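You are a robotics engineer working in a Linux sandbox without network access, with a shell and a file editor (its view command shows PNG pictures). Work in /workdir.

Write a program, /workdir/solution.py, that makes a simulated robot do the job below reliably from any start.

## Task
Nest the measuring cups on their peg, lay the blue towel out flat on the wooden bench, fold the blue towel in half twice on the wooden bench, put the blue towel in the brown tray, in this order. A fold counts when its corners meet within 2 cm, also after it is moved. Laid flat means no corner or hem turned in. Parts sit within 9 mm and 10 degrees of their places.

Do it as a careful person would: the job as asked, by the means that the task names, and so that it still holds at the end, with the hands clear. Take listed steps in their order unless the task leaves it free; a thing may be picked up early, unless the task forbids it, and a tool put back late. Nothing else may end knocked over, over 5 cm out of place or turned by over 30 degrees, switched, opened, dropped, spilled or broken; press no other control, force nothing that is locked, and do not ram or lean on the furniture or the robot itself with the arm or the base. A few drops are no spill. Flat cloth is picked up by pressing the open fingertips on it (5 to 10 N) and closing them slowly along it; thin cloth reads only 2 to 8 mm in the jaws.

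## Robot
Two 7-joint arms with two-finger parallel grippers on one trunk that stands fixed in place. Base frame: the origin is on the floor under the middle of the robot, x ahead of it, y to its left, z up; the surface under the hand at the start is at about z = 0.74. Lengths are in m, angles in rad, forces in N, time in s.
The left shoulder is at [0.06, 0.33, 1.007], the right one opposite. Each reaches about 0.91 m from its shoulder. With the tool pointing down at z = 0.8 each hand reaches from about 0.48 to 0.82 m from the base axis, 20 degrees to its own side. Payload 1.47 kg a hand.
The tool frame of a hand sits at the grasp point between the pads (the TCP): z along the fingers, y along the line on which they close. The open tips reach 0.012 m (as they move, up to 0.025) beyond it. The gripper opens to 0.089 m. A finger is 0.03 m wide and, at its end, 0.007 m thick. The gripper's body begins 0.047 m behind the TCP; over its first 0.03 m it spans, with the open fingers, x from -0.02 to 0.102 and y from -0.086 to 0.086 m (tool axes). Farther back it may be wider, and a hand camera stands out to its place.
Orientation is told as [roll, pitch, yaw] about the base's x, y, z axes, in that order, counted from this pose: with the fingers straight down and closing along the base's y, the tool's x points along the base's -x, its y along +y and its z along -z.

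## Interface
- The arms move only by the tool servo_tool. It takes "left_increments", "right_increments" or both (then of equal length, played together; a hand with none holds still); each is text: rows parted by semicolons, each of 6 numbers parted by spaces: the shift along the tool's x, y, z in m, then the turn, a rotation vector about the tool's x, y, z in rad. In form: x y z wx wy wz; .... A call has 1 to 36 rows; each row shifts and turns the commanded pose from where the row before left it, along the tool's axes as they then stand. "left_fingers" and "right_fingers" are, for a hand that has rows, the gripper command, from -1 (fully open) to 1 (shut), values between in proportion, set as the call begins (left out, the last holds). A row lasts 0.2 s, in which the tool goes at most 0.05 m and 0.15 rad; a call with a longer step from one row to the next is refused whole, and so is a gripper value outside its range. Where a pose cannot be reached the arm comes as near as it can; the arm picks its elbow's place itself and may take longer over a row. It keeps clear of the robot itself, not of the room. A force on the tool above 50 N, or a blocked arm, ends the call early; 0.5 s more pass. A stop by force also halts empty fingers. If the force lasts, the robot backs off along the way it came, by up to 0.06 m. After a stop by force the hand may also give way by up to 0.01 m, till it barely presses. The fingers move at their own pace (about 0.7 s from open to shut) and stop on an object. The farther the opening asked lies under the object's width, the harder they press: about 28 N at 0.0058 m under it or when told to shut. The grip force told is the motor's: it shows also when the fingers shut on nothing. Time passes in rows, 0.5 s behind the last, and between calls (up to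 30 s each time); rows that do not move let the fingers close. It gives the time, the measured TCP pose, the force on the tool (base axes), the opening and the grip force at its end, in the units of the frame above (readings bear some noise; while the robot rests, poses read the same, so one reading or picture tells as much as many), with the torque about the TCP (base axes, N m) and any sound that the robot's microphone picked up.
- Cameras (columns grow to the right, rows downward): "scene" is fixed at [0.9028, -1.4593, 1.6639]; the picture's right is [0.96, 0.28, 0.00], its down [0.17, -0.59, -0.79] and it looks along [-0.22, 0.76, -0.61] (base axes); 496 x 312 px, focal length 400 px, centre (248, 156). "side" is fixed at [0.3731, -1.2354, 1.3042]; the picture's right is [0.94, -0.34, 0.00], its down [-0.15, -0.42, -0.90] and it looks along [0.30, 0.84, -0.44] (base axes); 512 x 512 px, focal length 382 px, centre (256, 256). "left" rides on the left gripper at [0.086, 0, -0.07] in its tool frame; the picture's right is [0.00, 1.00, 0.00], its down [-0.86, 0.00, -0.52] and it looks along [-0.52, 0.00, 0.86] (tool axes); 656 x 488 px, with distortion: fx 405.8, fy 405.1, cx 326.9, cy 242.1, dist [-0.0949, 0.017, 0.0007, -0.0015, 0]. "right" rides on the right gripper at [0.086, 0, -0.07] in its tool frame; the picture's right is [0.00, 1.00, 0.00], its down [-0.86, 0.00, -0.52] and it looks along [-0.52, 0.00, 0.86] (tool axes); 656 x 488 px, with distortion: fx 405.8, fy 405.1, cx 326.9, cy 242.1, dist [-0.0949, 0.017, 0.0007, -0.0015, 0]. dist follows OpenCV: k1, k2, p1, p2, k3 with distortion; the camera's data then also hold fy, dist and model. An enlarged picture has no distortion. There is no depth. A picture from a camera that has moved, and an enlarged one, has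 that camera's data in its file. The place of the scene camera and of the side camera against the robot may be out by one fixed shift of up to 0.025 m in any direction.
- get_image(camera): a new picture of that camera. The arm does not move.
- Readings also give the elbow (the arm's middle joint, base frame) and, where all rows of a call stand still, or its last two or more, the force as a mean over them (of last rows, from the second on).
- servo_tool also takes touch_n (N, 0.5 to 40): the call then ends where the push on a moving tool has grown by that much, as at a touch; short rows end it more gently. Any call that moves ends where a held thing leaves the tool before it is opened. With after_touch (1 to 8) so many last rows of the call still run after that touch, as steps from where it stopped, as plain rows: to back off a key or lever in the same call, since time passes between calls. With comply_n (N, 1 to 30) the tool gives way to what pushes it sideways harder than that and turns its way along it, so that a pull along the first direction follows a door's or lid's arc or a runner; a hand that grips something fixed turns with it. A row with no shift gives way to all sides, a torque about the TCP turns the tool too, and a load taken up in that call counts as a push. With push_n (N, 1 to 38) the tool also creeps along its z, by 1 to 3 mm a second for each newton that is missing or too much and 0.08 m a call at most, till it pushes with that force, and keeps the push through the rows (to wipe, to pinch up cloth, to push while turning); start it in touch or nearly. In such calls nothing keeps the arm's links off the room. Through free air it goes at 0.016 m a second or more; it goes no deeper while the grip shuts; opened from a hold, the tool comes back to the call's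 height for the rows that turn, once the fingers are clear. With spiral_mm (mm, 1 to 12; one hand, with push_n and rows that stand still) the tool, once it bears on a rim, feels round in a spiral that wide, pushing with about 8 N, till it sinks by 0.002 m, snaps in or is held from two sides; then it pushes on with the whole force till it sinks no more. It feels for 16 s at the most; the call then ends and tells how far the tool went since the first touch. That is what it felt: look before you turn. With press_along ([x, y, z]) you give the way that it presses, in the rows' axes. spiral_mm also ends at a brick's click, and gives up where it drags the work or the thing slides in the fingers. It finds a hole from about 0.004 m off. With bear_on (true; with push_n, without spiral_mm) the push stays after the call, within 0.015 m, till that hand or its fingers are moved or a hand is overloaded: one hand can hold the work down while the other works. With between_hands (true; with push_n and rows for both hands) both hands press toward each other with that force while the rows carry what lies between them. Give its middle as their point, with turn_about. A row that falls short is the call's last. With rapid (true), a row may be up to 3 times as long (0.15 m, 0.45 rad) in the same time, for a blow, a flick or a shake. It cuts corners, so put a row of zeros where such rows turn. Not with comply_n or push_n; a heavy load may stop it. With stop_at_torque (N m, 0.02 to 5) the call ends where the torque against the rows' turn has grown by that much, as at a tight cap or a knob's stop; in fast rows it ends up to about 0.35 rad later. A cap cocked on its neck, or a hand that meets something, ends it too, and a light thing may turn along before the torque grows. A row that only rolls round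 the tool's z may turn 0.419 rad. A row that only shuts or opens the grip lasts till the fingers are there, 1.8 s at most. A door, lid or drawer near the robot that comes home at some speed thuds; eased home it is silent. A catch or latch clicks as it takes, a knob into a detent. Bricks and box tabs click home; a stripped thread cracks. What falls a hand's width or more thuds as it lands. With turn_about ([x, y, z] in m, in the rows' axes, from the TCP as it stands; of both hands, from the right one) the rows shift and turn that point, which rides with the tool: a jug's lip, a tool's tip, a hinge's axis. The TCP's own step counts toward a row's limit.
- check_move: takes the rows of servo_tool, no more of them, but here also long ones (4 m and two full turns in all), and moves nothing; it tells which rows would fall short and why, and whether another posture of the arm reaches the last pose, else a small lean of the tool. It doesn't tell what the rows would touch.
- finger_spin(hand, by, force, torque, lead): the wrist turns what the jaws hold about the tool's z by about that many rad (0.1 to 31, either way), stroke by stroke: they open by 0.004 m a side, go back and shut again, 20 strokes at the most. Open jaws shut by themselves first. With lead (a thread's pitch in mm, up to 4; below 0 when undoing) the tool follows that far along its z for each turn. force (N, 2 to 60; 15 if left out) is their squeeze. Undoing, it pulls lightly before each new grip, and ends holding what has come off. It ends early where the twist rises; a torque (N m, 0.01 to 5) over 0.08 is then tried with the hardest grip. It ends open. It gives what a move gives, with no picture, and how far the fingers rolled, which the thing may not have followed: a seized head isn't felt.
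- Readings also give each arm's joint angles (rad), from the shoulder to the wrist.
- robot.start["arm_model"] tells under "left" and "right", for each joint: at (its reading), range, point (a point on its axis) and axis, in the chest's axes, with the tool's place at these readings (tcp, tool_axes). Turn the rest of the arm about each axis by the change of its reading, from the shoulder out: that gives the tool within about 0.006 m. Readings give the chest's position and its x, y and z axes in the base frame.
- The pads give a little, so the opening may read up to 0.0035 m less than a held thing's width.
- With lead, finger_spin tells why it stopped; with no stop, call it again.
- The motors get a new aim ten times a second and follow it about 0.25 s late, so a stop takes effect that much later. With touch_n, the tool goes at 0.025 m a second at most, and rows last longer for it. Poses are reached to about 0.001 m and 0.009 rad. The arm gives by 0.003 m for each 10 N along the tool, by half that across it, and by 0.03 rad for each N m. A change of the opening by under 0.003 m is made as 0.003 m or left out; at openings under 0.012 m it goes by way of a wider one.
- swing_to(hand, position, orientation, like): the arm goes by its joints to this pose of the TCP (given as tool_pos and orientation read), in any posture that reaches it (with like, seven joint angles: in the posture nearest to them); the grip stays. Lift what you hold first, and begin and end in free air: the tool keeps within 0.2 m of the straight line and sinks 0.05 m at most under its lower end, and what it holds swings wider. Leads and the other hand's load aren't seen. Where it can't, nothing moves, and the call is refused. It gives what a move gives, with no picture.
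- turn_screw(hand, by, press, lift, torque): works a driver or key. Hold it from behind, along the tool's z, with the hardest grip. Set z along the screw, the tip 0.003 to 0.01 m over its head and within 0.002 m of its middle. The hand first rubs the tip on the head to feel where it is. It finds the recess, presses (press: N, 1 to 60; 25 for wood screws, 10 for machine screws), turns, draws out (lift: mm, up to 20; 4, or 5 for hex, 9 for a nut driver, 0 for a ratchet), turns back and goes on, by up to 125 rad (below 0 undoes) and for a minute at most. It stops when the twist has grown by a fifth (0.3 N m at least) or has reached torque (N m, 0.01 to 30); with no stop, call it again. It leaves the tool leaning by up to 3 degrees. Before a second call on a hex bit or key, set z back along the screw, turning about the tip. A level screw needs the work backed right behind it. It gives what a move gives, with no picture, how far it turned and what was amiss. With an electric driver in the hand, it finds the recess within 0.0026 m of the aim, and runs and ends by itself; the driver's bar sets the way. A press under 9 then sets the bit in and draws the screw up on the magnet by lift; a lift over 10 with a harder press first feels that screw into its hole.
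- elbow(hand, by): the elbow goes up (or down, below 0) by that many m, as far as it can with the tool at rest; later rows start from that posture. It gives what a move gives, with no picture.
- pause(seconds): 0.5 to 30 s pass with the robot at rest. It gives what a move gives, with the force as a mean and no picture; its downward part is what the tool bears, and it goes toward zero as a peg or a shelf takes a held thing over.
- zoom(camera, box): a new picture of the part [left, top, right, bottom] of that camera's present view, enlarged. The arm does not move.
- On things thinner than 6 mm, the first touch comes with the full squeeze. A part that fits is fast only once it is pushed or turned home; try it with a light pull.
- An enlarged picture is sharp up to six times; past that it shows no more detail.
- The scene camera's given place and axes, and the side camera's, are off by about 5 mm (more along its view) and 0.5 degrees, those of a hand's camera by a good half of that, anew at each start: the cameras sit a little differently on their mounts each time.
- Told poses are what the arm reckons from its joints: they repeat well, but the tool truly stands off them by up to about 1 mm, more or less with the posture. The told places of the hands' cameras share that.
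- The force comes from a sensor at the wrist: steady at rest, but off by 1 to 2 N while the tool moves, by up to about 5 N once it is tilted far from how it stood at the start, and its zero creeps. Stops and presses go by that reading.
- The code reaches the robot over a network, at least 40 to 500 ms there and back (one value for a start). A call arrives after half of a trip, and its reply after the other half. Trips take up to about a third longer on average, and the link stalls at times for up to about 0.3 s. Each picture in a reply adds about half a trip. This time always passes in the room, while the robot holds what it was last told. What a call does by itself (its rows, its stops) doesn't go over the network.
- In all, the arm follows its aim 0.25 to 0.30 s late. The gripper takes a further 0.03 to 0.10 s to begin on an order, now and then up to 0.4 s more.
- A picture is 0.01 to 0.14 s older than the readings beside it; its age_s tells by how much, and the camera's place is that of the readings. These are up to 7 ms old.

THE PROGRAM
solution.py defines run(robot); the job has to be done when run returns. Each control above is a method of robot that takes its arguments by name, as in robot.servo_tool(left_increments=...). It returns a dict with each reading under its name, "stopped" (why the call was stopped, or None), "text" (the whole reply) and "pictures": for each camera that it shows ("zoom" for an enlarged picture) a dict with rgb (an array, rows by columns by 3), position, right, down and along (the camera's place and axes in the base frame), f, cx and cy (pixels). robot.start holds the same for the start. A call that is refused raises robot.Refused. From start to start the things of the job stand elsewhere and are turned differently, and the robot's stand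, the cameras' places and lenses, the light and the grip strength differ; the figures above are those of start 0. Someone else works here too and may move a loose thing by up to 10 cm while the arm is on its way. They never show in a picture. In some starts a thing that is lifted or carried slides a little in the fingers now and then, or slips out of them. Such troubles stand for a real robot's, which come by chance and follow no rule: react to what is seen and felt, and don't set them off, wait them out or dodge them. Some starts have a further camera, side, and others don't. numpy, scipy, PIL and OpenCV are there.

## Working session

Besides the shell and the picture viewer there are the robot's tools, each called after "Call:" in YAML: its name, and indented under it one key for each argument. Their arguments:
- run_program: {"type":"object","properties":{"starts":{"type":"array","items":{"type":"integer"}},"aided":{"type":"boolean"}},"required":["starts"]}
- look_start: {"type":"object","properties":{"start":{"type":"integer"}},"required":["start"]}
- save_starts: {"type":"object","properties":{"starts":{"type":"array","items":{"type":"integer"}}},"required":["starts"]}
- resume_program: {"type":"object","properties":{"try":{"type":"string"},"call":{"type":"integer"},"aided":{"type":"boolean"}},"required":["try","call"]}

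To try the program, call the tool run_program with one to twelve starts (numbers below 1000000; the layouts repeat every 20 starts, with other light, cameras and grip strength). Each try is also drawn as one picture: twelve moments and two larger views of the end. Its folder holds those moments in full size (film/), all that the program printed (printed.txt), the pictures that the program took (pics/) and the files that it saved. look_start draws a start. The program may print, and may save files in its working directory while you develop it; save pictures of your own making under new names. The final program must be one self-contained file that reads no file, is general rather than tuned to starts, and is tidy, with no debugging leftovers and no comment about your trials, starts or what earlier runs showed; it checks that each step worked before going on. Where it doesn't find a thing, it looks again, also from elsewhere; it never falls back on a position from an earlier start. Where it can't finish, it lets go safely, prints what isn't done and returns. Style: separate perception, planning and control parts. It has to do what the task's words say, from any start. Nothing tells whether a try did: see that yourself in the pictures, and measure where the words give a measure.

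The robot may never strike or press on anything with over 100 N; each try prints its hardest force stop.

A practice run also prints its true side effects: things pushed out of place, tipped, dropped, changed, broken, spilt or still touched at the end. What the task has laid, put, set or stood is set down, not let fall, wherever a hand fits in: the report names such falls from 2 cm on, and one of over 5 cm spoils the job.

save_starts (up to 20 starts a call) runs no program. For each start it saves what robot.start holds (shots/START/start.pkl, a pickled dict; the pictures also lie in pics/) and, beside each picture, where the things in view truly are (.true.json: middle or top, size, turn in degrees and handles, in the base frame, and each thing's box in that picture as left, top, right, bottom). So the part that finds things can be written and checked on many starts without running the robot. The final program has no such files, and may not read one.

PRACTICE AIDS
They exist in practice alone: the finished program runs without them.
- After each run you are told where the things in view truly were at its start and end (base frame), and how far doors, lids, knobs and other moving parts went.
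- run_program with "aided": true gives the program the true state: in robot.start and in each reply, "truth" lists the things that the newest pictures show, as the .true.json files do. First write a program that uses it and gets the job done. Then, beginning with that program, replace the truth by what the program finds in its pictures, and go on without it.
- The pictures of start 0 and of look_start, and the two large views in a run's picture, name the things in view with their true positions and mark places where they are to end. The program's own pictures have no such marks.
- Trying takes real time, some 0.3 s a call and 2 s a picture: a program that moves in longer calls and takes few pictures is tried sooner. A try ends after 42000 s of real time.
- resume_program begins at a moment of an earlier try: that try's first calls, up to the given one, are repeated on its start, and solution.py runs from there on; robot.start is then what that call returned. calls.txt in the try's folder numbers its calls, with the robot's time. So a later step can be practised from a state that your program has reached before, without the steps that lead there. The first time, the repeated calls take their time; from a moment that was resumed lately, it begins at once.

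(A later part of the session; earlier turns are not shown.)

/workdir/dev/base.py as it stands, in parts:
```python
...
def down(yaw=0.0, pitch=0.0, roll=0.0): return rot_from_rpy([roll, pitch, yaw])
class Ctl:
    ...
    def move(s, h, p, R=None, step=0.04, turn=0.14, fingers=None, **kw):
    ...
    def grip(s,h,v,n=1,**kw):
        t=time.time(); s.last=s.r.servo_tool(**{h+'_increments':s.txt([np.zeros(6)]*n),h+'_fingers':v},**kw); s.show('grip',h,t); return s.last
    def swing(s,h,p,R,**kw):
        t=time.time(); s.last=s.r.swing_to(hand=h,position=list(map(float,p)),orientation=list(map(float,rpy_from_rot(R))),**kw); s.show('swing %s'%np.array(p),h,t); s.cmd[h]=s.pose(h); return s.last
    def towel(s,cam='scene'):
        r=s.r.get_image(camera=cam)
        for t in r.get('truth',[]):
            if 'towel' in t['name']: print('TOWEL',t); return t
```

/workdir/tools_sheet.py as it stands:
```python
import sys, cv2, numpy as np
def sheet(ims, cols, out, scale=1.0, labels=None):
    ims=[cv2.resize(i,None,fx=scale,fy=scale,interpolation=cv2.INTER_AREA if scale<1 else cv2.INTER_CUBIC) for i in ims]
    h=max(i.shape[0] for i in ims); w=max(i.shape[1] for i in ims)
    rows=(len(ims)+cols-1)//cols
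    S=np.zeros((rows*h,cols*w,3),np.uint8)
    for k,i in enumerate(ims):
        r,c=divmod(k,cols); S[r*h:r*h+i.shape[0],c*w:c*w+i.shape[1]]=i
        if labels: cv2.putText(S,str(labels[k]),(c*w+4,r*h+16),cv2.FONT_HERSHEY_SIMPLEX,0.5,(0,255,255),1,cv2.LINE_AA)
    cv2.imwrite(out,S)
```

Call:
run_program:
  starts: [0,1,2,3,4,5]
  aided: true

```text
start 0: the program ran to its end; ended at 14 s after 10 calls; force stops 0; side effects: blue towel is still touched; picture: runs/003_start0/film.png
truly, at the start (base frame, m): teal measuring cup middle [0.438, 0.175, 0.784], turned -91.0 degrees; yellow measuring cup middle [0.403, 0.354, 0.772], turned -114.0 degrees; pink measuring cup middle [0.585, 0.193, 0.772], turned 179.0 degrees; orange measuring cup middle [0.678, 0.066, 0.756], turned 1.0 degrees; white measuring cup middle [0.668, 0.331, 0.772], turned 101.0 degrees; blue towel middle [0.412, -0.174, 0.765], its own corners [[0.491, -0.258, 0.741], [0.449, -0.118, 0.76], [0.411, -0.122, 0.815], [0.359, -0.29, 0.742]], 22% lying open; wooden bench top [0.665, -0.16, 0.74], turned -90.0 degrees; linen tray top [0.472, -0.551, 0.746], turned -80.0 degrees; cup board middle [0.535, 0.232, 0.746], turned -91.0 degrees
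truly, at the end (base frame, m): teal measuring cup middle [0.438, 0.175, 0.784], turned -91.0 degrees; yellow measuring cup middle [0.403, 0.354, 0.772], turned -114.0 degrees; pink measuring cup middle [0.585, 0.193, 0.772], turned 179.0 degrees; orange measuring cup middle [0.678, 0.066, 0.756], turned 1.0 degrees; white measuring cup middle [0.668, 0.331, 0.772], turned 101.0 degrees; blue towel middle [0.52, -0.101, 1.153], its own corners [[0.577, -0.203, 1.14], [0.568, -0.094, 1.078], [0.585, -0.036, 1.036], [0.461, -0.139, 1.036]], 14% lying open; wooden bench top [0.665, -0.16, 0.74], turned -90.0 degrees; linen tray top [0.472, -0.551, 0.746], turned -80.0 degrees; cup board middle [0.535, 0.232, 0.746], turned -91.0 degrees
5
move [ 0.412 -0.174  0.85 ] [0. 0. 0.] right -> [0.4119, -0.1745, 0.8501] [0.0, 0.0, 0.0] F [0.0, 0.2, 0.0] op 0.0888 0.1 q [1.534, -0.209, -1.122, 2.508, -0.281, 0.745, -2.513] None t 1.6 wall 1.3
move [ 0.412 -0.174  0.772] [0. 0. 0.] right -> [0.4127, -0.1744, 0.7725] [0.0, 0.0, 0.0] F [0.1, 0.1, 0.9] op 0.0888 0.1 q [1.438, 0.229, -0.972, 2.545, 0.403, 0.501, -3.021] None t 2.7 wall 3.8
grip right -> [0.4133, -0.1728, 0.7753] [0.0, -0.003, -0.003] F [-0.3, 0.8, 9.2] op 0.0128 27.2 q [1.445, 0.218, -0.979, 2.545, 0.38, 0.501, -2.998] None t 5.3 wall 23.5
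move [ 0.5 -0.1  1.2] [ 0.  -0.5  0. ] right -> [0.4995, -0.0993, 1.1996] [-0.005, -0.501, 0.002] F [0.4, -0.2, -0.7] op 0.0076 24.3 q [1.388, -0.295, -0.632, 1.765, -0.532, 1.264, -2.325] None t 8.4 wall 22.2
TOWEL {'name': 'blue towel', 'centre': [0.52, -0.102, 1.153], 'corners': [[0.426, -0.14, 1.068], [0.576, -0.205, 1.14], [0.618, -0.075, 1.171], [0.46, -0.026, 1.138]], 'top_z': 1.236, 'own_corners': [[0.576, -0.205, 1.14], [0.571, -0.095, 1.078], [0.589, -0.042, 1.034], [0.456, -0.142, 1.036]], 'lies_open': 0.14}
TOWEL {'name': 'blue towel', 'centre': [0.521, -0.102, 1.153], 'corners': [[0.428, -0.137, 1.066], [0.577, -0.204, 1.141], [0.618, -0.077, 1.171], [0.462, -0.025, 1.138]], 'top_z': 1.237, 'own_corners': [[0.577, -0.204, 1.141], [0.569, -0.095, 1.078], [0.585, -0.039, 1.034], [0.464, -0.137, 1.035]], 'lies_open': 0.14}
TOWEL {'name': 'blue towel', 'centre': [0.52, -0.101, 1.153], 'corners': [[0.429, -0.139, 1.067], [0.579, -0.202, 1.141], [0.617, -0.074, 1.172], [0.46, -0.025, 1.139]], 'top_z': 1.237, 'own_corners': [[0.579, -0.202, 1.141], [0.568, -0.092, 1.078], [0.584, -0.032, 1.038], [0.464, -0.141, 1.036]], 'lies_open': 0.15}
move [0.45 0.3  1.05] [ 0.      0.     -1.2708] left -> [0.4455, 0.2968, 1.0532] [0.0, -0.002, -1.22] F [0.1, -0.1, 0.2] op 0.0888 0.1 q [2.545, -1.81, -0.443, 1.927, -1.374, 2.702, -3.058] None t 12.2 wall 28.0
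short
move [0.45 0.3  1.05] [ 0.     -0.9    -1.2708] left -> [0.4466, 0.296, 1.0525] [-0.002, -0.035, -1.22] F [-0.2, 0.0, -0.1] op 0.0888 0.0 q [2.573, -1.843, -0.4, 1.937, -1.396, 2.716, -3.058] None t 13.9 wall 11.8
short
TOWEL {'name': 'blue towel', 'centre': [0.52, -0.101, 1.153], 'corners': [[0.427, -0.139, 1.067], [0.577, -0.204, 1.14], [0.609, -0.058, 1.168], [0.46, -0.026, 1.138]], 'top_z': 1.237, 'own_corners': [[0.577, -0.204, 1.14], [0.568, -0.094, 1.078], [0.585, -0.037, 1.035], [0.461, -0.14, 1.036]], 'lies_open': 0.14}
1798742101.324033

start 1: the program ran to its end; ended at 16 s after 10 calls; force stops 0; side effects: blue towel is still touched; picture: runs/003_start1/film.png
truly, at the start (base frame, m): teal measuring cup middle [0.376, 0.245, 0.784], turned -93.0 degrees; yellow measuring cup middle [0.342, 0.414, 0.774], turned -36.0 degrees; pink measuring cup middle [0.528, 0.246, 0.772], turned -163.0 degrees; orange measuring cup middle [0.742, 0.291, 0.76], turned 142.0 degrees; white measuring cup middle [0.556, 0.413, 0.772], turned -145.0 degrees; blue towel middle [0.448, -0.02, 0.759], its own corners [[0.518, -0.128, 0.741], [0.47, 0.037, 0.741], [0.515, 0.026, 0.761], [0.332, -0.106, 0.742]], 29% lying open; wooden bench top [0.665, -0.06, 0.74], turned -90.0 degrees; linen tray top [0.459, -0.418, 0.746], turned -103.0 degrees; cup board middle [0.476, 0.299, 0.746], turned -93.0 degrees
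truly, at the end (base frame, m): teal measuring cup middle [0.376, 0.245, 0.784], turned -93.0 degrees; yellow measuring cup middle [0.342, 0.414, 0.774], turned -36.0 degrees; pink measuring cup middle [0.528, 0.246, 0.772], turned -163.0 degrees; orange measuring cup middle [0.742, 0.291, 0.76], turned 142.0 degrees; white measuring cup middle [0.556, 0.413, 0.772], turned -145.0 degrees; blue towel middle [0.52, -0.1, 1.131], its own corners [[0.543, -0.15, 1.024], [0.604, -0.107, 1.049], [0.567, -0.016, 1.052], [0.436, -0.135, 1.044]], 15% lying open; wooden bench top [0.665, -0.06, 0.74], turned -90.0 degrees; linen tray top [0.459, -0.418, 0.746], turned -103.0 degrees; cup board middle [0.476, 0.299, 0.746], turned -93.0 degrees
05.2414026
move [ 0.448 -0.02   0.85 ] [0. 0. 0.] right -> [0.4487, -0.0198, 0.851] [-0.002, 0.0, 0.002] F [0.1, 0.2, 0.4] op 0.0889 0.1 q [0.782, 0.243, -0.113, 2.094, 0.037, 0.808, -2.496] None t 2.1 wall 1.7
move [ 0.448 -0.02   0.772] [0. 0. 0.] right -> [0.4491, -0.0196, 0.7721] [0.0, 0.0, 0.002] F [-0.1, 0.1, 0.3] op 0.0889 0.3 q [0.799, 0.405, -0.126, 2.133, 0.086, 0.611, -2.531] None t 3.3 wall 3.3
grip right -> [0.4484, -0.0192, 0.7734] [0.002, -0.003, 0.002] F [0.0, 0.0, 2.8] op 0.0053 16.6 q [0.798, 0.4, -0.124, 2.138, 0.084, 0.606, -2.527] None t 6.3 wall 20.0
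move [ 0.5 -0.1  1.2] [ 0.  -0.5  0. ] right -> [0.5004, -0.101, 1.2001] [-0.005, -0.497, 0.003] F [0.5, 0.0, -0.5] op 0.0053 16.3 q [0.754, -0.229, -0.131, 1.775, -0.337, 1.196, -2.463] None t 9.2 wall 21.1
TOWEL {'name': 'blue towel', 'centre': [0.52, -0.1, 1.132], 'corners': [[0.395, -0.116, 1.099], [0.538, -0.192, 1.103], [0.61, -0.152, 1.109], [0.558, 0.003, 1.063]], 'top_z': 1.219, 'own_corners': [[0.542, -0.151, 1.025], [0.608, -0.107, 1.052], [0.558, 0.003, 1.063], [0.432, -0.132, 1.045]], 'lies_open': 0.15}
TOWEL {'name': 'blue towel', 'centre': [0.52, -0.101, 1.131], 'corners': [[0.398, -0.121, 1.096], [0.411, -0.153, 1.088], [0.603, -0.163, 1.121], [0.569, -0.018, 1.053]], 'top_z': 1.218, 'own_corners': [[0.543, -0.151, 1.025], [0.605, -0.107, 1.051], [0.569, -0.018, 1.053], [0.438, -0.138, 1.045]], 'lies_open': 0.15}
TOWEL {'name': 'blue towel', 'centre': [0.52, -0.1, 1.131], 'corners': [[0.396, -0.118, 1.097], [0.408, -0.15, 1.088], [0.603, -0.162, 1.122], [0.569, -0.019, 1.052]], 'top_z': 1.218, 'own_corners': [[0.543, -0.151, 1.024], [0.605, -0.107, 1.05], [0.569, -0.019, 1.052], [0.434, -0.133, 1.045]], 'lies_open': 0.15}
move [0.45 0.3  1.05] [ 0.      0.     -1.2708] left -> [0.4469, 0.2988, 1.0516] [-0.002, -0.002, -1.213] F [0.1, 0.4, -0.1] op 0.0889 0.0 q [2.543, -1.817, -0.442, 1.927, -1.381, 2.704, -3.058] None t 13.8 wall 28.5
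move [0.45 0.3  1.05] [ 0.     -0.9    -1.2708] left -> [0.4472, 0.2986, 1.0514] [-0.004, -0.094, -1.213] F [0.1, 0.2, 0.0] op 0.0889 0.1 q [2.59, -1.892, -0.342, 1.965, -1.419, 2.717, -3.061] None t 15.8 wall 15.0
TOWEL {'name': 'blue towel', 'centre': [0.52, -0.1, 1.131], 'corners': [[0.397, -0.119, 1.097], [0.41, -0.151, 1.087], [0.608, -0.151, 1.107], [0.567, -0.017, 1.052]], 'top_z': 1.218, 'own_corners': [[0.543, -0.15, 1.024], [0.604, -0.107, 1.049], [0.567, -0.017, 1.052], [0.436, -0.135, 1.044]], 'lies_open': 0.15}
1798742105.096919

start 2: the program ran to its end; ended at 12 s after 10 calls; force stops 0; side effects: blue towel is still touched; picture: runs/003_start2/film.png
truly, at the start (base frame, m): teal measuring cup middle [0.344, 0.186, 0.784], turned -90.0 degrees; yellow measuring cup middle [0.354, 0.348, 0.772], turned 158.0 degrees; pink measuring cup middle [0.491, 0.205, 0.772], turned 180.0 degrees; orange measuring cup middle [0.602, 0.197, 0.772], turned 23.0 degrees; white measuring cup middle [0.57, 0.346, 0.772], turned 124.0 degrees; blue towel middle [0.403, -0.055, 0.761], its own corners [[0.498, -0.135, 0.741], [0.423, 0.003, 0.752], [0.448, -0.01, 0.762], [0.335, -0.171, 0.742]], 27% lying open; wooden bench top [0.615, -0.11, 0.74], turned -90.0 degrees; linen tray top [0.424, -0.418, 0.746], turned -94.0 degrees; cup board middle [0.441, 0.244, 0.746], turned -90.0 degrees; brown tray middle [0.424, -0.418, 0.757], turned -94.0 degrees
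truly, at the end (base frame, m): teal measuring cup middle [0.344, 0.186, 0.784], turned -90.0 degrees; yellow measuring cup middle [0.354, 0.348, 0.772], turned 158.0 degrees; pink measuring cup middle [0.491, 0.205, 0.772], turned 180.0 degrees; orange measuring cup middle [0.602, 0.197, 0.772], turned 23.0 degrees; white measuring cup middle [0.57, 0.346, 0.772], turned 124.0 degrees; blue towel middle [0.516, -0.099, 1.143], its own corners [[0.511, -0.167, 1.054], [0.563, -0.039, 1.072], [0.546, -0.116, 1.093], [0.437, -0.12, 1.047]], 16% lying open; wooden bench top [0.615, -0.11, 0.74], turned -90.0 degrees; linen tray top [0.424, -0.418, 0.746], turned -94.0 degrees; cup board middle [0.441, 0.244, 0.746], turned -90.0 degrees
 2 1798742004.7441363
move [ 0.403 -0.055  0.85 ] [0. 0. 0.] right -> [0.4034, -0.0544, 0.8496] [-0.002, 0.002, 0.0] F [0.1, 0.3, -0.1] op 0.0888 0.2 q [0.709, 0.079, -0.033, 2.316, 0.003, 0.75, -2.468] None t 1.6 wall 1.3
move [ 0.403 -0.055  0.772] [0. 0. 0.] right -> [0.4033, -0.0552, 0.7725] [-0.002, 0.004, -0.002] F [-0.8, 0.2, 0.2] op 0.0888 0.4 q [0.693, 0.258, -0.017, 2.358, 0.01, 0.529, -2.475] None t 2.6 wall 3.0
grip right -> [0.4037, -0.0542, 0.7736] [0.002, -0.004, 0.0] F [-0.6, 0.5, 4.4] op 0.008 22.3 q [0.693, 0.255, -0.017, 2.36, 0.007, 0.524, -2.47] None t 5.4 wall 20.1
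move [ 0.5 -0.1  1.2] [ 0.  -0.5  0. ] right -> [0.5006, -0.1012, 1.1994] [0.0, -0.498, -0.002] F [0.1, 0.3, -1.3] op 0.0048 27.6 q [0.681, -0.229, -0.072, 1.782, -0.316, 1.187, -2.473] None t 8.4 wall 22.5
TOWEL {'name': 'blue towel', 'centre': [0.517, -0.101, 1.145], 'corners': [[0.395, -0.119, 1.1], [0.594, -0.19, 1.143], [0.618, -0.049, 1.17], [0.443, -0.029, 1.111]], 'top_z': 1.231, 'own_corners': [[0.511, -0.167, 1.055], [0.578, -0.04, 1.077], [0.548, -0.119, 1.095], [0.439, -0.122, 1.049]], 'lies_open': 0.16}
TOWEL {'name': 'blue towel', 'centre': [0.517, -0.1, 1.145], 'corners': [[0.394, -0.114, 1.1], [0.594, -0.19, 1.143], [0.613, -0.046, 1.166], [0.443, -0.027, 1.112]], 'top_z': 1.231, 'own_corners': [[0.512, -0.168, 1.056], [0.57, -0.037, 1.076], [0.546, -0.115, 1.093], [0.438, -0.12, 1.048]], 'lies_open': 0.17}
TOWEL {'name': 'blue towel', 'centre': [0.516, -0.1, 1.144], 'corners': [[0.392, -0.112, 1.1], [0.593, -0.19, 1.142], [0.616, -0.061, 1.164], [0.443, -0.027, 1.112]], 'top_z': 1.23, 'own_corners': [[0.512, -0.166, 1.054], [0.561, -0.04, 1.073], [0.546, -0.118, 1.094], [0.435, -0.118, 1.048]], 'lies_open': 0.16}
move [0.45 0.3  1.05] [ 0.      0.     -1.2708] left -> [0.448, 0.2974, 1.0504] [-0.002, -0.005, -1.22] F [0.0, 0.5, 0.0] op 0.0888 0.1 q [2.55, -1.822, -0.44, 1.929, -1.389, 2.705, -3.067] None t 11.5 wall 21.6
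move [0.45 0.3  1.05] [ 0.     -0.9    -1.2708] left -> [0.4476, 0.2977, 1.0498] [0.002, -0.063, -1.211] F [0.2, 0.5, 0.1] op 0.0888 0.0 q [2.581, -1.873, -0.374, 1.96, -1.415, 2.719, -3.058] None t 12.3 wall 6.6
TOWEL {'name': 'blue towel', 'centre': [0.516, -0.1, 1.143], 'corners': [[0.393, -0.115, 1.099], [0.593, -0.19, 1.142], [0.616, -0.061, 1.163], [0.443, -0.027, 1.111]], 'top_z': 1.23, 'own_corners': [[0.51, -0.167, 1.054], [0.563, -0.039, 1.072], [0.546, -0.117, 1.093], [0.437, -0.12, 1.047]], 'lies_open': 0.16}
1798742084.5122604

start 3: the program ran to its end; ended at 19 s after 10 calls; force stops 0; side effects: blue towel is still touched; picture: runs/003_start3/film.png
truly, at the start (base frame, m): teal measuring cup middle [0.407, 0.136, 0.784], turned -15.0 degrees; yellow measuring cup middle [0.496, 0.399, 0.768], turned 101.0 degrees; pink measuring cup middle [0.535, 0.227, 0.772], turned -180.0 degrees; orange measuring cup middle [0.712, 0.135, 0.756], turned 69.0 degrees; white measuring cup middle [0.661, 0.321, 0.772], turned 21.0 degrees; blue towel middle [0.475, -0.034, 0.759], its own corners [[0.553, -0.141, 0.741], [0.515, 0.031, 0.741], [0.579, 0.073, 0.76], [0.318, -0.08, 0.741]], 33% lying open; wooden bench top [0.665, -0.11, 0.74], turned -90.0 degrees; linen tray top [0.472, -0.387, 0.746], turned -108.0 degrees; cup board middle [0.485, 0.265, 0.746], turned -90.0 degrees; brown tray middle [0.472, -0.387, 0.757], turned -108.0 degrees
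truly, at the end (base frame, m): teal measuring cup middle [0.407, 0.136, 0.784], turned -15.0 degrees; yellow measuring cup middle [0.496, 0.399, 0.768], turned 101.0 degrees; pink measuring cup middle [0.535, 0.227, 0.772], turned -180.0 degrees; orange measuring cup middle [0.712, 0.135, 0.756], turned 69.0 degrees; white measuring cup middle [0.661, 0.321, 0.772], turned 21.0 degrees; blue towel middle [0.525, -0.101, 1.133], its own corners [[0.53, -0.142, 1.024], [0.598, -0.077, 1.089], [0.597, -0.08, 1.037], [0.442, -0.135, 1.01]], 14% lying open; wooden bench top [0.665, -0.11, 0.74], turned -90.0 degrees; linen tray top [0.472, -0.387, 0.746], turned -108.0 degrees; cup board middle [0.485, 0.265, 0.746], turned -90.0 degrees
42006.0950491
move [ 0.475 -0.034  0.85 ] [0. 0. 0.] right -> [0.4758, -0.0342, 0.8508] [-0.004, -0.002, 0.0] F [0.5, 0.1, 0.3] op 0.0888 0.0 q [1.461, 0.435, -0.909, 2.025, 0.438, 0.888, -2.829] None t 2.1 wall 1.7
move [ 0.475 -0.034  0.772] [0. 0. 0.] right -> [0.4755, -0.0339, 0.7727] [0.0, 0.0, 0.0] F [0.0, -0.2, 0.4] op 0.0888 0.3 q [1.353, 0.588, -0.766, 2.051, 0.607, 0.74, -2.939] None t 3.3 wall 3.8
grip right -> [0.4753, -0.0342, 0.7728] [0.0, -0.004, 0.002] F [-0.3, 0.5, 1.4] op 0.0052 4.5 q [1.354, 0.586, -0.766, 2.054, 0.606, 0.733, -2.937] None t 9.2 wall 34.3
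move [ 0.5 -0.1  1.2] [ 0.  -0.5  0. ] right -> [0.4993, -0.0998, 1.2005] [0.003, -0.496, 0.002] F [-0.2, 0.6, -0.2] op 0.0048 4.0 q [1.6, -0.354, -0.782, 1.754, -0.616, 1.307, -2.274] None t 12.2 wall 17.4
TOWEL {'name': 'blue towel', 'centre': [0.525, -0.1, 1.133], 'corners': [[0.417, -0.125, 1.039], [0.603, -0.144, 1.141], [0.583, -0.037, 1.142], [0.49, -0.031, 1.068]], 'top_z': 1.226, 'own_corners': [[0.53, -0.144, 1.025], [0.599, -0.075, 1.089], [0.598, -0.075, 1.037], [0.442, -0.126, 1.012]], 'lies_open': 0.14}
TOWEL {'name': 'blue towel', 'centre': [0.525, -0.1, 1.133], 'corners': [[0.414, -0.125, 1.041], [0.604, -0.144, 1.142], [0.582, -0.037, 1.142], [0.491, -0.032, 1.068]], 'top_z': 1.226, 'own_corners': [[0.53, -0.14, 1.024], [0.598, -0.076, 1.089], [0.598, -0.076, 1.037], [0.437, -0.128, 1.011]], 'lies_open': 0.14}
TOWEL {'name': 'blue towel', 'centre': [0.525, -0.101, 1.133], 'corners': [[0.419, -0.132, 1.039], [0.604, -0.144, 1.142], [0.582, -0.037, 1.141], [0.492, -0.032, 1.068]], 'top_z': 1.226, 'own_corners': [[0.53, -0.144, 1.025], [0.597, -0.078, 1.088], [0.595, -0.082, 1.036], [0.441, -0.141, 1.01]], 'lies_open': 0.14}
move [0.45 0.3  1.05] [ 0.      0.     -1.2708] left -> [0.4482, 0.2982, 1.0495] [0.0, 0.002, -1.216] F [0.0, 0.2, 0.2] op 0.0888 0.1 q [2.555, -1.824, -0.438, 1.93, -1.396, 2.714, -3.065] None t 16.9 wall 22.1
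move [0.45 0.3  1.05] [ 0.     -0.9    -1.2708] left -> [0.4485, 0.2965, 1.0491] [-0.002, -0.049, -1.216] F [0.0, 0.2, -0.1] op 0.0888 0.0 q [2.578, -1.864, -0.389, 1.95, -1.414, 2.716, -3.063] None t 18.7 wall 9.8
TOWEL {'name': 'blue towel', 'centre': [0.525, -0.101, 1.133], 'corners': [[0.419, -0.128, 1.038], [0.604, -0.144, 1.142], [0.583, -0.037, 1.142], [0.492, -0.032, 1.068]], 'top_z': 1.226, 'own_corners': [[0.53, -0.143, 1.024], [0.598, -0.077, 1.089], [0.597, -0.08, 1.037], [0.442, -0.135, 1.01]], 'lies_open': 0.14}
1798742105.5603995

start 4: the program ran to its end; ended at 13 s after 10 calls; force stops 0; side effects: blue towel is still touched; picture: runs/003_start4/film.png
truly, at the start (base frame, m): teal measuring cup middle [0.352, 0.195, 0.784], turned -29.0 degrees; yellow measuring cup middle [0.383, 0.382, 0.772], turned 137.0 degrees; pink measuring cup middle [0.511, 0.243, 0.772], turned 173.0 degrees; orange measuring cup middle [0.641, 0.104, 0.757], turned 31.0 degrees; white measuring cup middle [0.627, 0.388, 0.772], turned 152.0 degrees; blue towel middle [0.422, -0.187, 0.761], its own corners [[0.538, -0.233, 0.743], [0.421, -0.116, 0.759], [0.437, -0.127, 0.774], [0.382, -0.307, 0.761]], 26% lying open; wooden bench top [0.615, -0.11, 0.74], turned -90.0 degrees; linen tray top [0.398, -0.419, 0.746], turned -80.0 degrees; cup board middle [0.466, 0.288, 0.746], turned -97.0 degrees; brown tray middle [0.398, -0.419, 0.757], turned -80.0 degrees
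truly, at the end (base frame, m): teal measuring cup middle [0.352, 0.195, 0.784], turned -29.0 degrees; yellow measuring cup middle [0.383, 0.382, 0.772], turned 137.0 degrees; pink measuring cup middle [0.511, 0.243, 0.772], turned 173.0 degrees; orange measuring cup middle [0.641, 0.104, 0.757], turned 31.0 degrees; white measuring cup middle [0.627, 0.388, 0.772], turned 152.0 degrees; blue towel middle [0.507, -0.104, 1.156], its own corners [[0.506, -0.171, 1.094], [0.547, -0.072, 1.121], [0.575, -0.099, 1.035], [0.446, -0.154, 1.036]], 14% lying open; wooden bench top [0.615, -0.11, 0.74], turned -90.0 degrees; linen tray top [0.398, -0.419, 0.746], turned -80.0 degrees; cup board middle [0.466, 0.288, 0.746], turned -97.0 degrees
ve [ 0.422 -0.187  0.85 ] [0. 0. 0.] right -> [0.4215, -0.1875, 0.8498] [-0.002, 0.004, 0.0] F [0.2, 0.1, -0.4] op 0.0887 0.0 q [1.499, -0.18, -1.127, 2.496, -0.241, 0.742, -2.585] None t 1.7 wall 1.2
move [ 0.422 -0.187  0.772] [0. 0. 0.] right -> [0.4217, -0.1872, 0.7721] [-0.002, 0.004, 0.002] F [0.2, 0.2, 0.2] op 0.0887 0.3 q [1.36, 0.237, -0.935, 2.531, 0.398, 0.506, -3.058] None t 2.7 wall 4.0
grip right -> [0.4238, -0.1876, 0.775] [0.004, -0.004, -0.005] F [0.8, -0.9, 8.3] op 0.008 21.2 q [1.361, 0.225, -0.942, 2.531, 0.386, 0.504, -3.046] None t 5.4 wall 19.8
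move [ 0.5 -0.1  1.2] [ 0.  -0.5  0. ] right -> [0.4992, -0.1, 1.2008] [0.0, -0.501, 0.0] F [0.1, 0.4, -0.5] op 0.0068 18.7 q [1.354, -0.291, -0.607, 1.766, -0.52, 1.258, -2.334] None t 8.4 wall 22.6
TOWEL {'name': 'blue towel', 'centre': [0.507, -0.103, 1.157], 'corners': [[0.414, -0.175, 1.087], [0.576, -0.161, 1.151], [0.59, -0.052, 1.203], [0.433, -0.038, 1.1]], 'top_z': 1.247, 'own_corners': [[0.505, -0.17, 1.095], [0.551, -0.071, 1.121], [0.574, -0.1, 1.036], [0.443, -0.151, 1.037]], 'lies_open': 0.14}
TOWEL {'name': 'blue towel', 'centre': [0.507, -0.103, 1.157], 'corners': [[0.415, -0.176, 1.087], [0.577, -0.166, 1.153], [0.59, -0.052, 1.201], [0.435, -0.039, 1.098]], 'top_z': 1.247, 'own_corners': [[0.508, -0.172, 1.095], [0.547, -0.071, 1.121], [0.576, -0.097, 1.037], [0.445, -0.153, 1.037]], 'lies_open': 0.14}
TOWEL {'name': 'blue towel', 'centre': [0.507, -0.103, 1.157], 'corners': [[0.417, -0.176, 1.086], [0.577, -0.163, 1.152], [0.59, -0.052, 1.201], [0.433, -0.039, 1.099]], 'top_z': 1.247, 'own_corners': [[0.507, -0.17, 1.094], [0.545, -0.072, 1.121], [0.575, -0.098, 1.035], [0.447, -0.153, 1.037]], 'lies_open': 0.14}
move [0.45 0.3  1.05] [ 0.      0.     -1.2708] left -> [0.448, 0.2959, 1.0487] [-0.007, -0.002, -1.213] F [0.0, 0.0, 0.0] op 0.0887 0.0 q [2.553, -1.826, -0.442, 1.929, -1.389, 2.707, -3.056] None t 11.6 wall 18.3
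short
move [0.45 0.3  1.05] [ 0.     -0.9    -1.2708] left -> [0.4481, 0.2966, 1.0491] [-0.002, -0.028, -1.211] F [-0.1, 0.1, -0.1] op 0.0887 0.1 q [2.574, -1.85, -0.405, 1.943, -1.407, 2.719, -3.056] None t 12.5 wall 5.7
TOWEL {'name': 'blue towel', 'centre': [0.507, -0.104, 1.156], 'corners': [[0.417, -0.176, 1.086], [0.577, -0.164, 1.152], [0.59, -0.053, 1.201], [0.433, -0.039, 1.099]], 'top_z': 1.246, 'own_corners': [[0.507, -0.171, 1.094], [0.547, -0.072, 1.121], [0.575, -0.099, 1.035], [0.446, -0.153, 1.036]], 'lies_open': 0.14}
1798742083.1057312

start 5: the program ran to its end; ended at 17 s after 10 calls; force stops 0; side effects: blue towel is still touched; picture: runs/003_start5/film.png
truly, at the start (base frame, m): teal measuring cup middle [0.367, 0.225, 0.784], turned -28.0 degrees; yellow measuring cup middle [0.42, 0.469, 0.772], turned 180.0 degrees; pink measuring cup middle [0.514, 0.297, 0.772], turned 175.0 degrees; orange measuring cup middle [0.704, 0.246, 0.757], turned 71.0 degrees; white measuring cup middle [0.582, 0.455, 0.772], turned 111.0 degrees; blue towel middle [0.445, -0.039, 0.761], its own corners [[0.532, -0.132, 0.741], [0.459, 0.016, 0.741], [0.516, 0.082, 0.755], [0.341, -0.14, 0.741]], 29% lying open; wooden bench top [0.615, -0.06, 0.74], turned -90.0 degrees; linen tray top [0.395, -0.432, 0.746], turned -91.0 degrees; cup board middle [0.468, 0.34, 0.746], turned -95.0 degrees
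truly, at the end (base frame, m): teal measuring cup middle [0.367, 0.225, 0.784], turned -28.0 degrees; yellow measuring cup middle [0.42, 0.469, 0.772], turned 180.0 degrees; pink measuring cup middle [0.514, 0.297, 0.772], turned 175.0 degrees; orange measuring cup middle [0.704, 0.246, 0.757], turned 71.0 degrees; white measuring cup middle [0.582, 0.455, 0.772], turned 111.0 degrees; blue towel middle [0.523, -0.092, 1.132], its own corners [[0.567, -0.144, 1.073], [0.578, -0.038, 1.065], [0.526, -0.063, 0.969], [0.464, -0.132, 1.03]], 14% lying open; wooden bench top [0.615, -0.06, 0.74], turned -90.0 degrees; linen tray top [0.395, -0.432, 0.746], turned -91.0 degrees; cup board middle [0.468, 0.34, 0.746], turned -95.0 degrees
1798742006.2567804
move [ 0.445 -0.039  0.85 ] [0. 0. 0.] right -> [0.4451, -0.0387, 0.8495] [-0.002, 0.0, 0.002] F [0.0, 0.2, 0.1] op 0.0887 0.1 q [0.243, 0.22, 0.417, 2.154, -0.126, 0.792, -2.403] None t 1.6 wall 1.3
move [ 0.445 -0.039  0.772] [0. 0. 0.] right -> [0.4448, -0.0387, 0.7714] [0.0, 0.0, 0.002] F [-0.3, -0.2, 0.3] op 0.0887 0.7 q [0.278, 0.393, 0.367, 2.189, -0.246, 0.599, -2.32] None t 2.8 wall 4.2
grip right -> [0.4452, -0.0394, 0.7723] [0.0, -0.002, 0.0] F [0.0, -0.3, 2.4] op 0.0049 6.3 q [0.276, 0.389, 0.368, 2.192, -0.246, 0.597, -2.32] None t 8.4 wall 35.0
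move [ 0.5 -0.1  1.2] [ 0.  -0.5  0. ] right -> [0.5, -0.0993, 1.2001] [0.0, -0.499, 0.0] F [0.3, -0.1, -0.5] op 0.0035 3.2 q [0.194, -0.246, 0.339, 1.787, -0.183, 1.159, -2.564] None t 11.2 wall 15.6
TOWEL {'name': 'blue towel', 'centre': [0.523, -0.092, 1.132], 'corners': [[0.422, -0.056, 1.087], [0.429, -0.156, 1.09], [0.619, -0.159, 1.162], [0.595, -0.047, 1.097]], 'top_z': 1.221, 'own_corners': [[0.565, -0.14, 1.073], [0.576, -0.036, 1.066], [0.53, -0.065, 0.969], [0.466, -0.132, 1.031]], 'lies_open': 0.14}
TOWEL {'name': 'blue towel', 'centre': [0.522, -0.092, 1.132], 'corners': [[0.42, -0.058, 1.088], [0.428, -0.156, 1.09], [0.618, -0.159, 1.162], [0.591, -0.05, 1.095]], 'top_z': 1.222, 'own_corners': [[0.566, -0.147, 1.074], [0.571, -0.039, 1.065], [0.527, -0.063, 0.969], [0.466, -0.131, 1.031]], 'lies_open': 0.14}
TOWEL {'name': 'blue towel', 'centre': [0.522, -0.092, 1.132], 'corners': [[0.42, -0.058, 1.088], [0.428, -0.157, 1.091], [0.618, -0.16, 1.161], [0.595, -0.049, 1.096]], 'top_z': 1.221, 'own_corners': [[0.565, -0.145, 1.074], [0.576, -0.038, 1.065], [0.523, -0.063, 0.969], [0.464, -0.133, 1.031]], 'lies_open': 0.14}
move [0.45 0.3  1.05] [ 0.      0.     -1.2708] left -> [0.446, 0.3, 1.0511] [0.002, 0.0, -1.218] F [0.0, 0.0, -0.3] op 0.0887 0.0 q [2.543, -1.819, -0.44, 1.934, -1.381, 2.709, -3.063] None t 14.9 wall 20.4
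short
move [0.45 0.3  1.05] [ 0.     -0.9    -1.2708] left -> [0.4472, 0.2996, 1.0503] [-0.005, -0.035, -1.218] F [0.4, 0.0, 0.1] op 0.0887 0.2 q [2.569, -1.852, -0.398, 1.941, -1.4, 2.721, -3.063] None t 16.5 wall 8.6
TOWEL {'name': 'blue towel', 'centre': [0.523, -0.092, 1.132], 'corners': [[0.42, -0.057, 1.087], [0.428, -0.156, 1.09], [0.619, -0.159, 1.161], [0.596, -0.048, 1.097]], 'top_z': 1.221, 'own_corners': [[0.567, -0.144, 1.073], [0.578, -0.038, 1.065], [0.526, -0.063, 0.969], [0.464, -0.132, 1.03]], 'lies_open': 0.14}
1798742096.3955543
```

```bash
cd /workdir; head -1 runs/003_start*/printed.txt | cut -c1-300; ls runs/003_start0/pics; python3 -c "
from tools_sheet import *
import glob
ims=[]
for s in [0,1,3]:
    for c in ['side','scene','right']:
        ims.append(cv2.imread(sorted(glob.glob(f'runs/003_start{s}/pics/*_{c}.png'))[-1]))
sheet(ims,3,'tmp/a.png',1.0)
"
```

```text
==> runs/003_start0/printed.txt <==
/workdir/runs/003_start0 ['.link', 'solution.py', 'printed.txt', 'pics'] 2 1798742004.7386005

==> runs/003_start1/printed.txt <==
/workdir/runs/003_start1 ['.link', 'solution.py', 'printed.txt', 'pics'] 2 1798742005.2414026

==> runs/003_start2/printed.txt <==
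/workdir/runs/003_start2 ['.link', 'solution.py', 'printed.txt', 'pics'] 2 1798742004.7441363

==> runs/003_start3/printed.txt <==
/workdir/runs/003_start3 ['.link', 'solution.py', 'printed.txt', 'pics'] 2 1798742006.0950491

==> runs/003_start4/printed.txt <==
/workdir/runs/003_start4 ['.link', 'solution.py', 'printed.txt', 'pics'] 2 1798742006.2135608

==> runs/003_start5/printed.txt <==
/workdir/runs/003_start5 ['.link', 'solution.py', 'printed.txt', 'pics'] 2 1798742006.2567804
000_left.json
000_left.png
000_right.json
000_right.png
000_scene.json
000_scene.png
000_side.json
000_side.png
006_side.json
006_side.png
007_scene.json
007_scene.png
008_right.json
008_right.png
012_left.json
012_left.png
```

View /workdir/tmp/a.png

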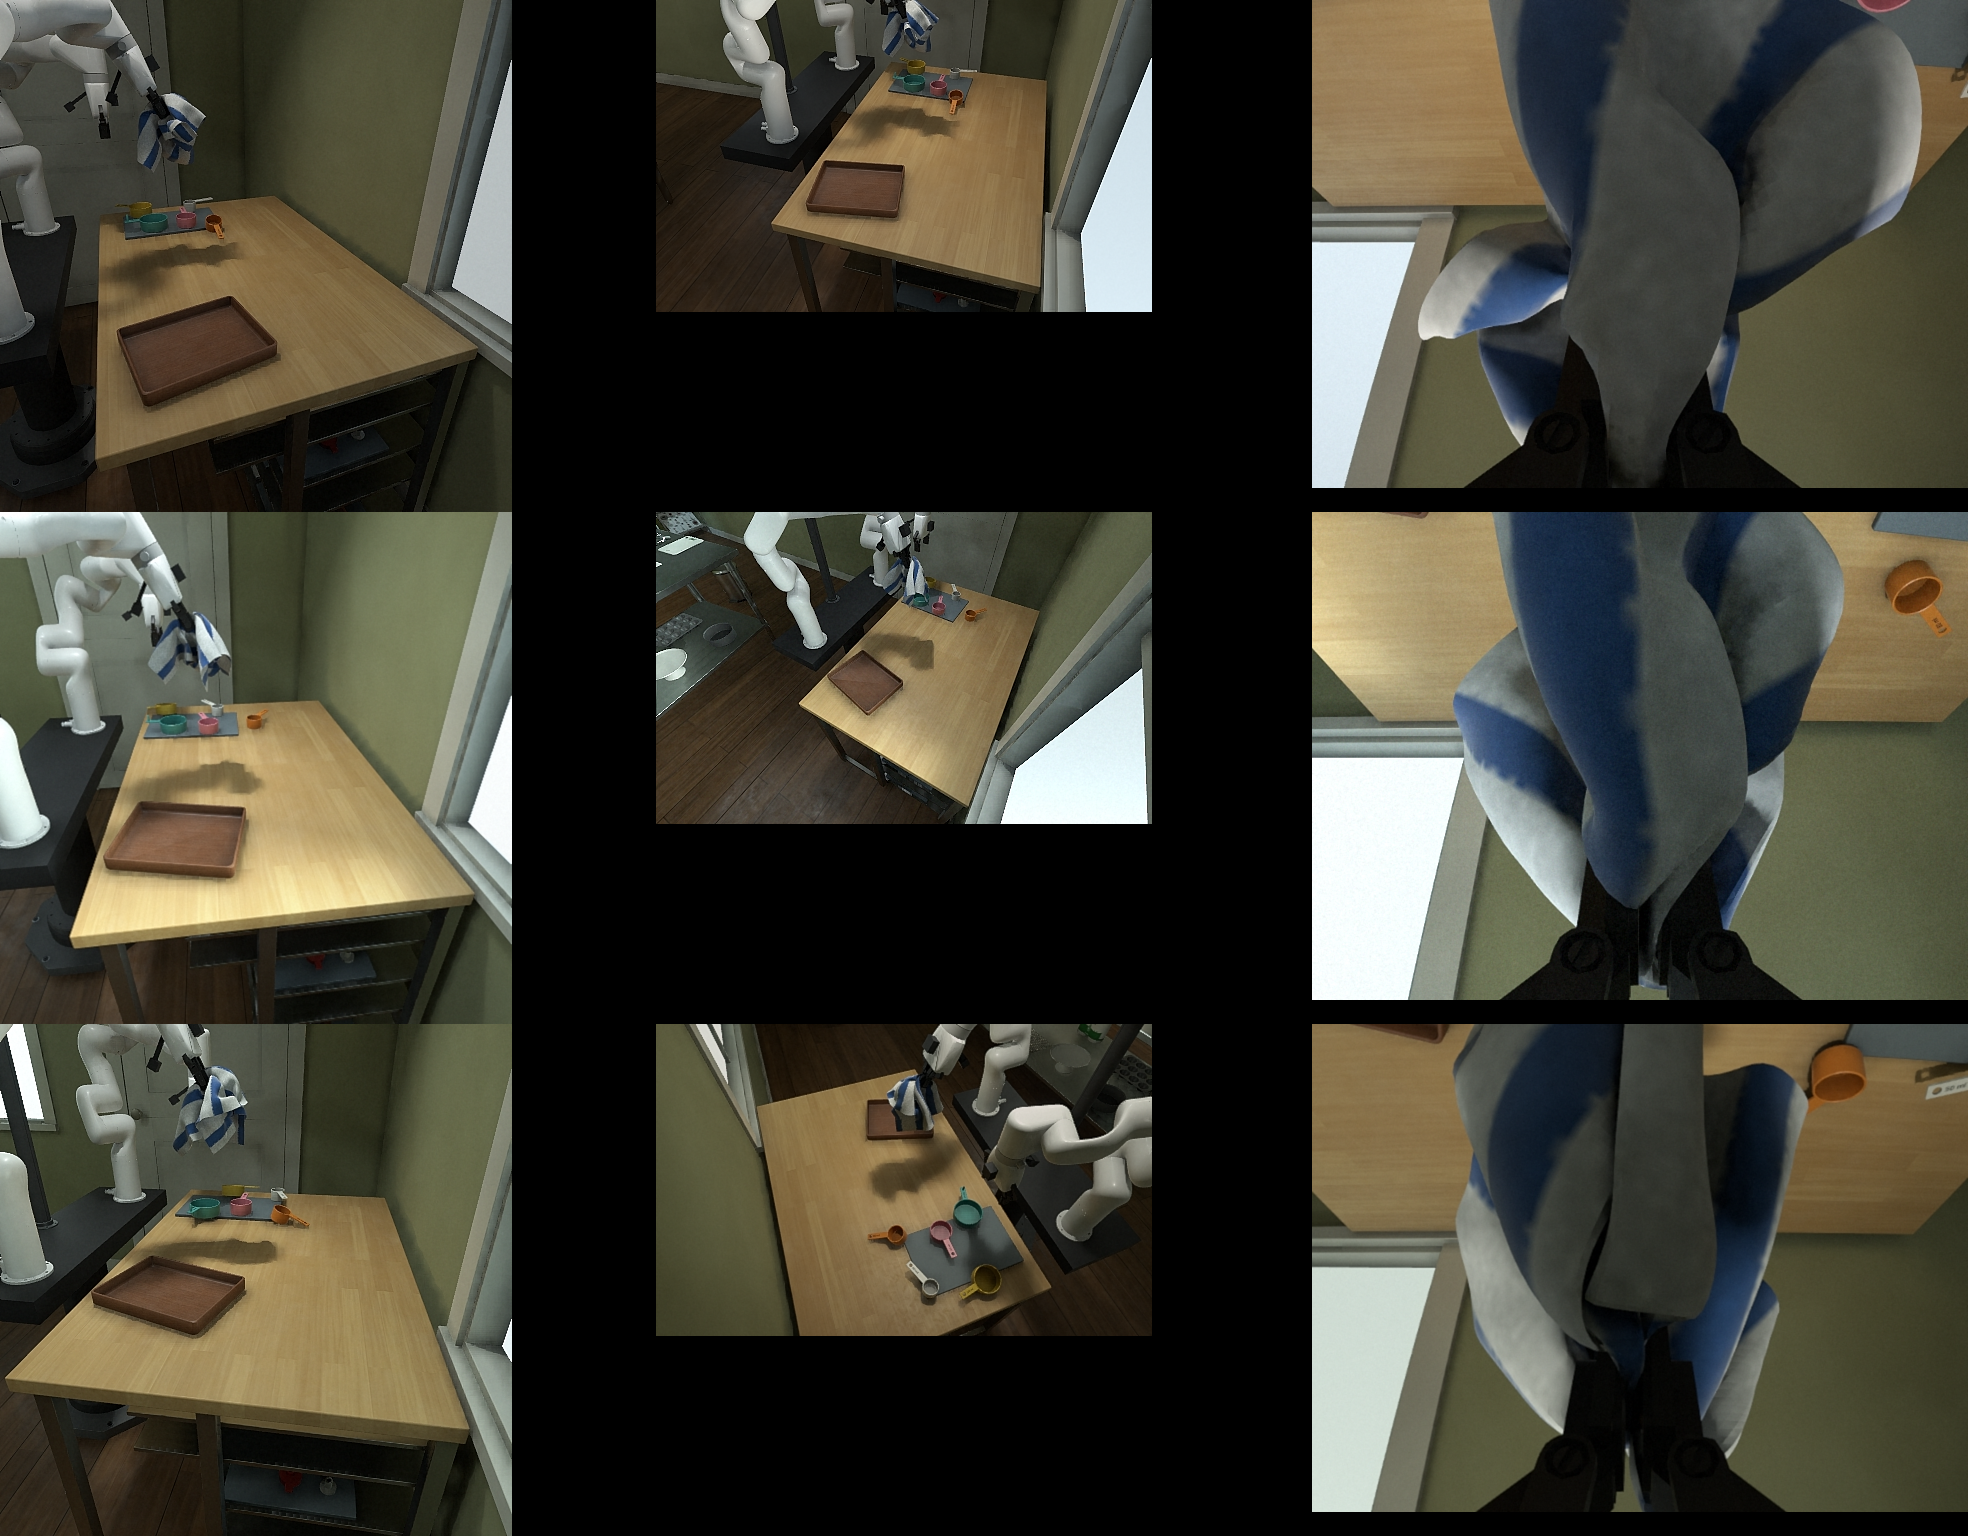

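```bash
cd /workdir; cat > dev/kin.py <<'E'
class Arm:
    def __init__(s, start, h):
        m=start['arm_model'][h]; s.h=h
        s.at=np.array(m['at']); s.rng=np.array(m['range']); c=np.array(start['chest position'])
        s.pt=np.array(m['point'])+c; s.ax=np.array(m['axis']); s.ax/=np.linalg.norm(s.ax,axis=1)[:,None]
        s.tcp=np.array(m['tcp'])+c; s.R=np.array(m['tool_axes']).T
    def fk(s,q):
        R=np.eye(3); t=np.zeros(3); P=[];A=[]
        Rs=Rot.from_rotvec(s.ax*(np.array(q)-s.at)[:,None]).as_matrix()
        for i in range(7):
            P.append(R@s.pt[i]+t); A.append(R@s.ax[i])
            t=t+R@(s.pt[i]-Rs[i]@s.pt[i]); R=R@Rs[i]
        return R@s.tcp+t,R@s.R,np.array(P),np.array(A)
    def ik(s,p,R,q0,it=60):
        q=np.array(q0,float)
        for _ in range(it):
            tp,tR,P,A=s.fk(q)
            e=np.r_[p-tp,0.3*Rot.from_matrix(R@tR.T).as_rotvec()]
            if np.linalg.norm(e)<2e-4: return q
            J=np.r_[np.cross(A,tp-P).T,0.3*A.T]
            dq=J.T@np.linalg.solve(J@J.T+1e-4*np.eye(6),e); dq*=min(1,0.4/np.abs(dq).max())
            q=np.clip(q+dq,s.rng[:,0]+0.03,s.rng[:,1]-0.03)
        return None
E
cat dev/base.py dev/kin.py > tmp/k.py; cat >> tmp/k.py <<'E'
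st=pickle.load(open('shots/0/start.pkl','rb'))
for h in ['left','right']:
    a=Arm(st,h); p,R,P,A=a.fk(np.zeros(7)); print(h,p,'\n',R,'\n',np.c_[P,A])
a=Arm(st,'left'); print(a.fk([0.86, 0.127, -0.632, 1.862, 0.18, 1.667, -2.96])[0], 'told [0.4204, 0.1996, 0.98]')
a=Arm(st,'right')
for z in [0.76,0.9,1.05,1.2,1.3]:
    print('z',z)
    for y in [0.2,0.1,0,-0.1,-0.2,-0.3,-0.5]:
        ok=[x for x in np.arange(0.2,0.95,0.02) if a.ik(np.array([x,y,z]),down(-1.5),[0.5,0.3,0,1.5,0,1.2,-1]) is not None]
        print('  y',y,(round(min(ok),2),round(max(ok),2)) if ok else None,end='')
    print()
E
python3 tmp/k.py
```

```text
left [-0.0408  0.33    1.8893] 
 [[-1.     -0.0001 -0.0001]
 [ 0.0001 -1.      0.    ]
 [-0.0001  0.      1.    ]] 
 [[ 0.0602  0.33    1.0071  0.      0.     -1.    ]
 [ 0.0602  0.33    1.0071 -0.0001  1.      0.    ]
 [ 0.0602  0.33    1.3001 -0.0001 -0.     -1.    ]
 [ 0.1127  0.33    1.3001 -0.0001  1.     -0.    ]
 [ 0.0353  0.33    1.6425 -0.     -0.0001 -1.    ]
 [ 0.0353  0.33    1.6425 -0.0001  1.      0.    ]
 [-0.0408  0.33    1.7395  0.0001 -0.     -1.    ]]
right [-0.0408 -0.3299  1.8895] 
 [[-1. -0.  0.]
 [ 0. -1.  0.]
 [ 0.  0.  1.]] 
 [[ 0.0602 -0.33    1.0071  0.      0.      1.    ]
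 [ 0.0602 -0.33    1.0071  0.0001  1.      0.    ]
 [ 0.0602 -0.33    1.3001  0.      0.      1.    ]
 [ 0.1127 -0.3299  1.3001  0.0001  1.     -0.    ]
 [ 0.0351 -0.33    1.6426  0.      0.      1.    ]
 [ 0.0351 -0.33    1.6426  0.0001  1.     -0.    ]
 [-0.0408 -0.3299  1.7397  0.      0.      1.    ]]
[0.4208 0.2003 0.9802] told [0.4204, 0.1996, 0.98]
z 0.76
  y 0.2 (np.float64(0.2), np.float64(0.54))  y 0.1 (np.float64(0.2), np.float64(0.64))  y 0 (np.float64(0.2), np.float64(0.7))  y -0.1 (np.float64(0.2), np.float64(0.74))  y -0.2 (np.float64(0.24), np.float64(0.76))  y -0.3 (np.float64(0.28), np.float64(0.78))  y -0.5 (np.float64(0.2), np.float64(0.76))
z 0.9
  y 0.2 (np.float64(0.2), np.float64(0.52))  y 0.1 (np.float64(0.2), np.float64(0.62))  y 0 (np.float64(0.2), np.float64(0.68))  y -0.1 (np.float64(0.2), np.float64(0.72))  y -0.2 (np.float64(0.2), np.float64(0.74))  y -0.3 (np.float64(0.2), np.float64(0.76))  y -0.5 (np.float64(0.2), np.float64(0.74))
z 1.05
  y 0.2 (np.float64(0.2), np.float64(0.44))  y 0.1 (np.float64(0.2), np.float64(0.54))  y 0 (np.float64(0.2), np.float64(0.62))  y -0.1 (np.float64(0.2), np.float64(0.66))  y -0.2 (np.float64(0.2), np.float64(0.7))  y -0.3 (np.float64(0.2), np.float64(0.7))  y -0.5 (np.float64(0.2), np.float64(0.68))
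z 1.2
  y 0.2 (np.float64(0.2), np.float64(0.2))  y 0.1 (np.float64(0.2), np.float64(0.4))  y 0 (np.float64(0.2), np.float64(0.5))  y -0.1 (np.float64(0.2), np.float64(0.56))  y -0.2 (np.float64(0.2), np.float64(0.58))  y -0.3 (np.float64(0.2), np.float64(0.6))  y -0.5 (np.float64(0.2), np.float64(0.58))
z 1.3
  y 0.2 None  y 0.1 None  y 0 (np.float64(0.2), np.float64(0.34))  y -0.1 (np.float64(0.2), np.float64(0.42))  y -0.2 (np.float64(0.2), np.float64(0.46))  y -0.3 (np.float64(0.2), np.float64(0.48))  y -0.5 (np.float64(0.2), np.float64(0.46))
```

```bash
cd /workdir; cat >> dev/base.py <<'E'
import builtins
_log=open('log.txt','a')
def print(*a): builtins.print(*a,file=_log,flush=True)
E
cat dev/base.py dev/kin.py > solution.py; cat >> solution.py <<'E'
def run(robot):
    c=Ctl(robot)
    T={t['name']:t for t in robot.start['truth']}
    tw=T['blue towel']; ctr=np.array(tw['centre']); k=np.array(tw['own_corners'][3])
    d=(ctr-k)[:2]; d/=np.linalg.norm(d)
    g=k[:2]+0.02*d
    yaw=np.arctan2(d[1],d[0])-np.pi/2   # tool y along d
    while yaw>0.3: yaw-=np.pi
    while yaw<-np.pi+0.3: yaw+=np.pi
    c.move('right',[*g,0.85],down(yaw),fingers=-0.2)
    c.towel('right')
    c.move('right',[*g,0.775],down(yaw))
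    c.move('right',[*g,0.75],down(yaw),touch_n=3)
    c.towel('right')
    c.grip('right',1,n=8,push_n=6)
    c.towel('right')
    c.move('right',[0.45,-0.1,1.27],down(0,-0.4))
    c.towel('side'); c.towel('scene'); c.towel('right')
    c.swing('left',[0.45,0.3,1.05],down(-np.pi/2,-1.0))
    c.towel('left')
E
```

```text
(no output)
```

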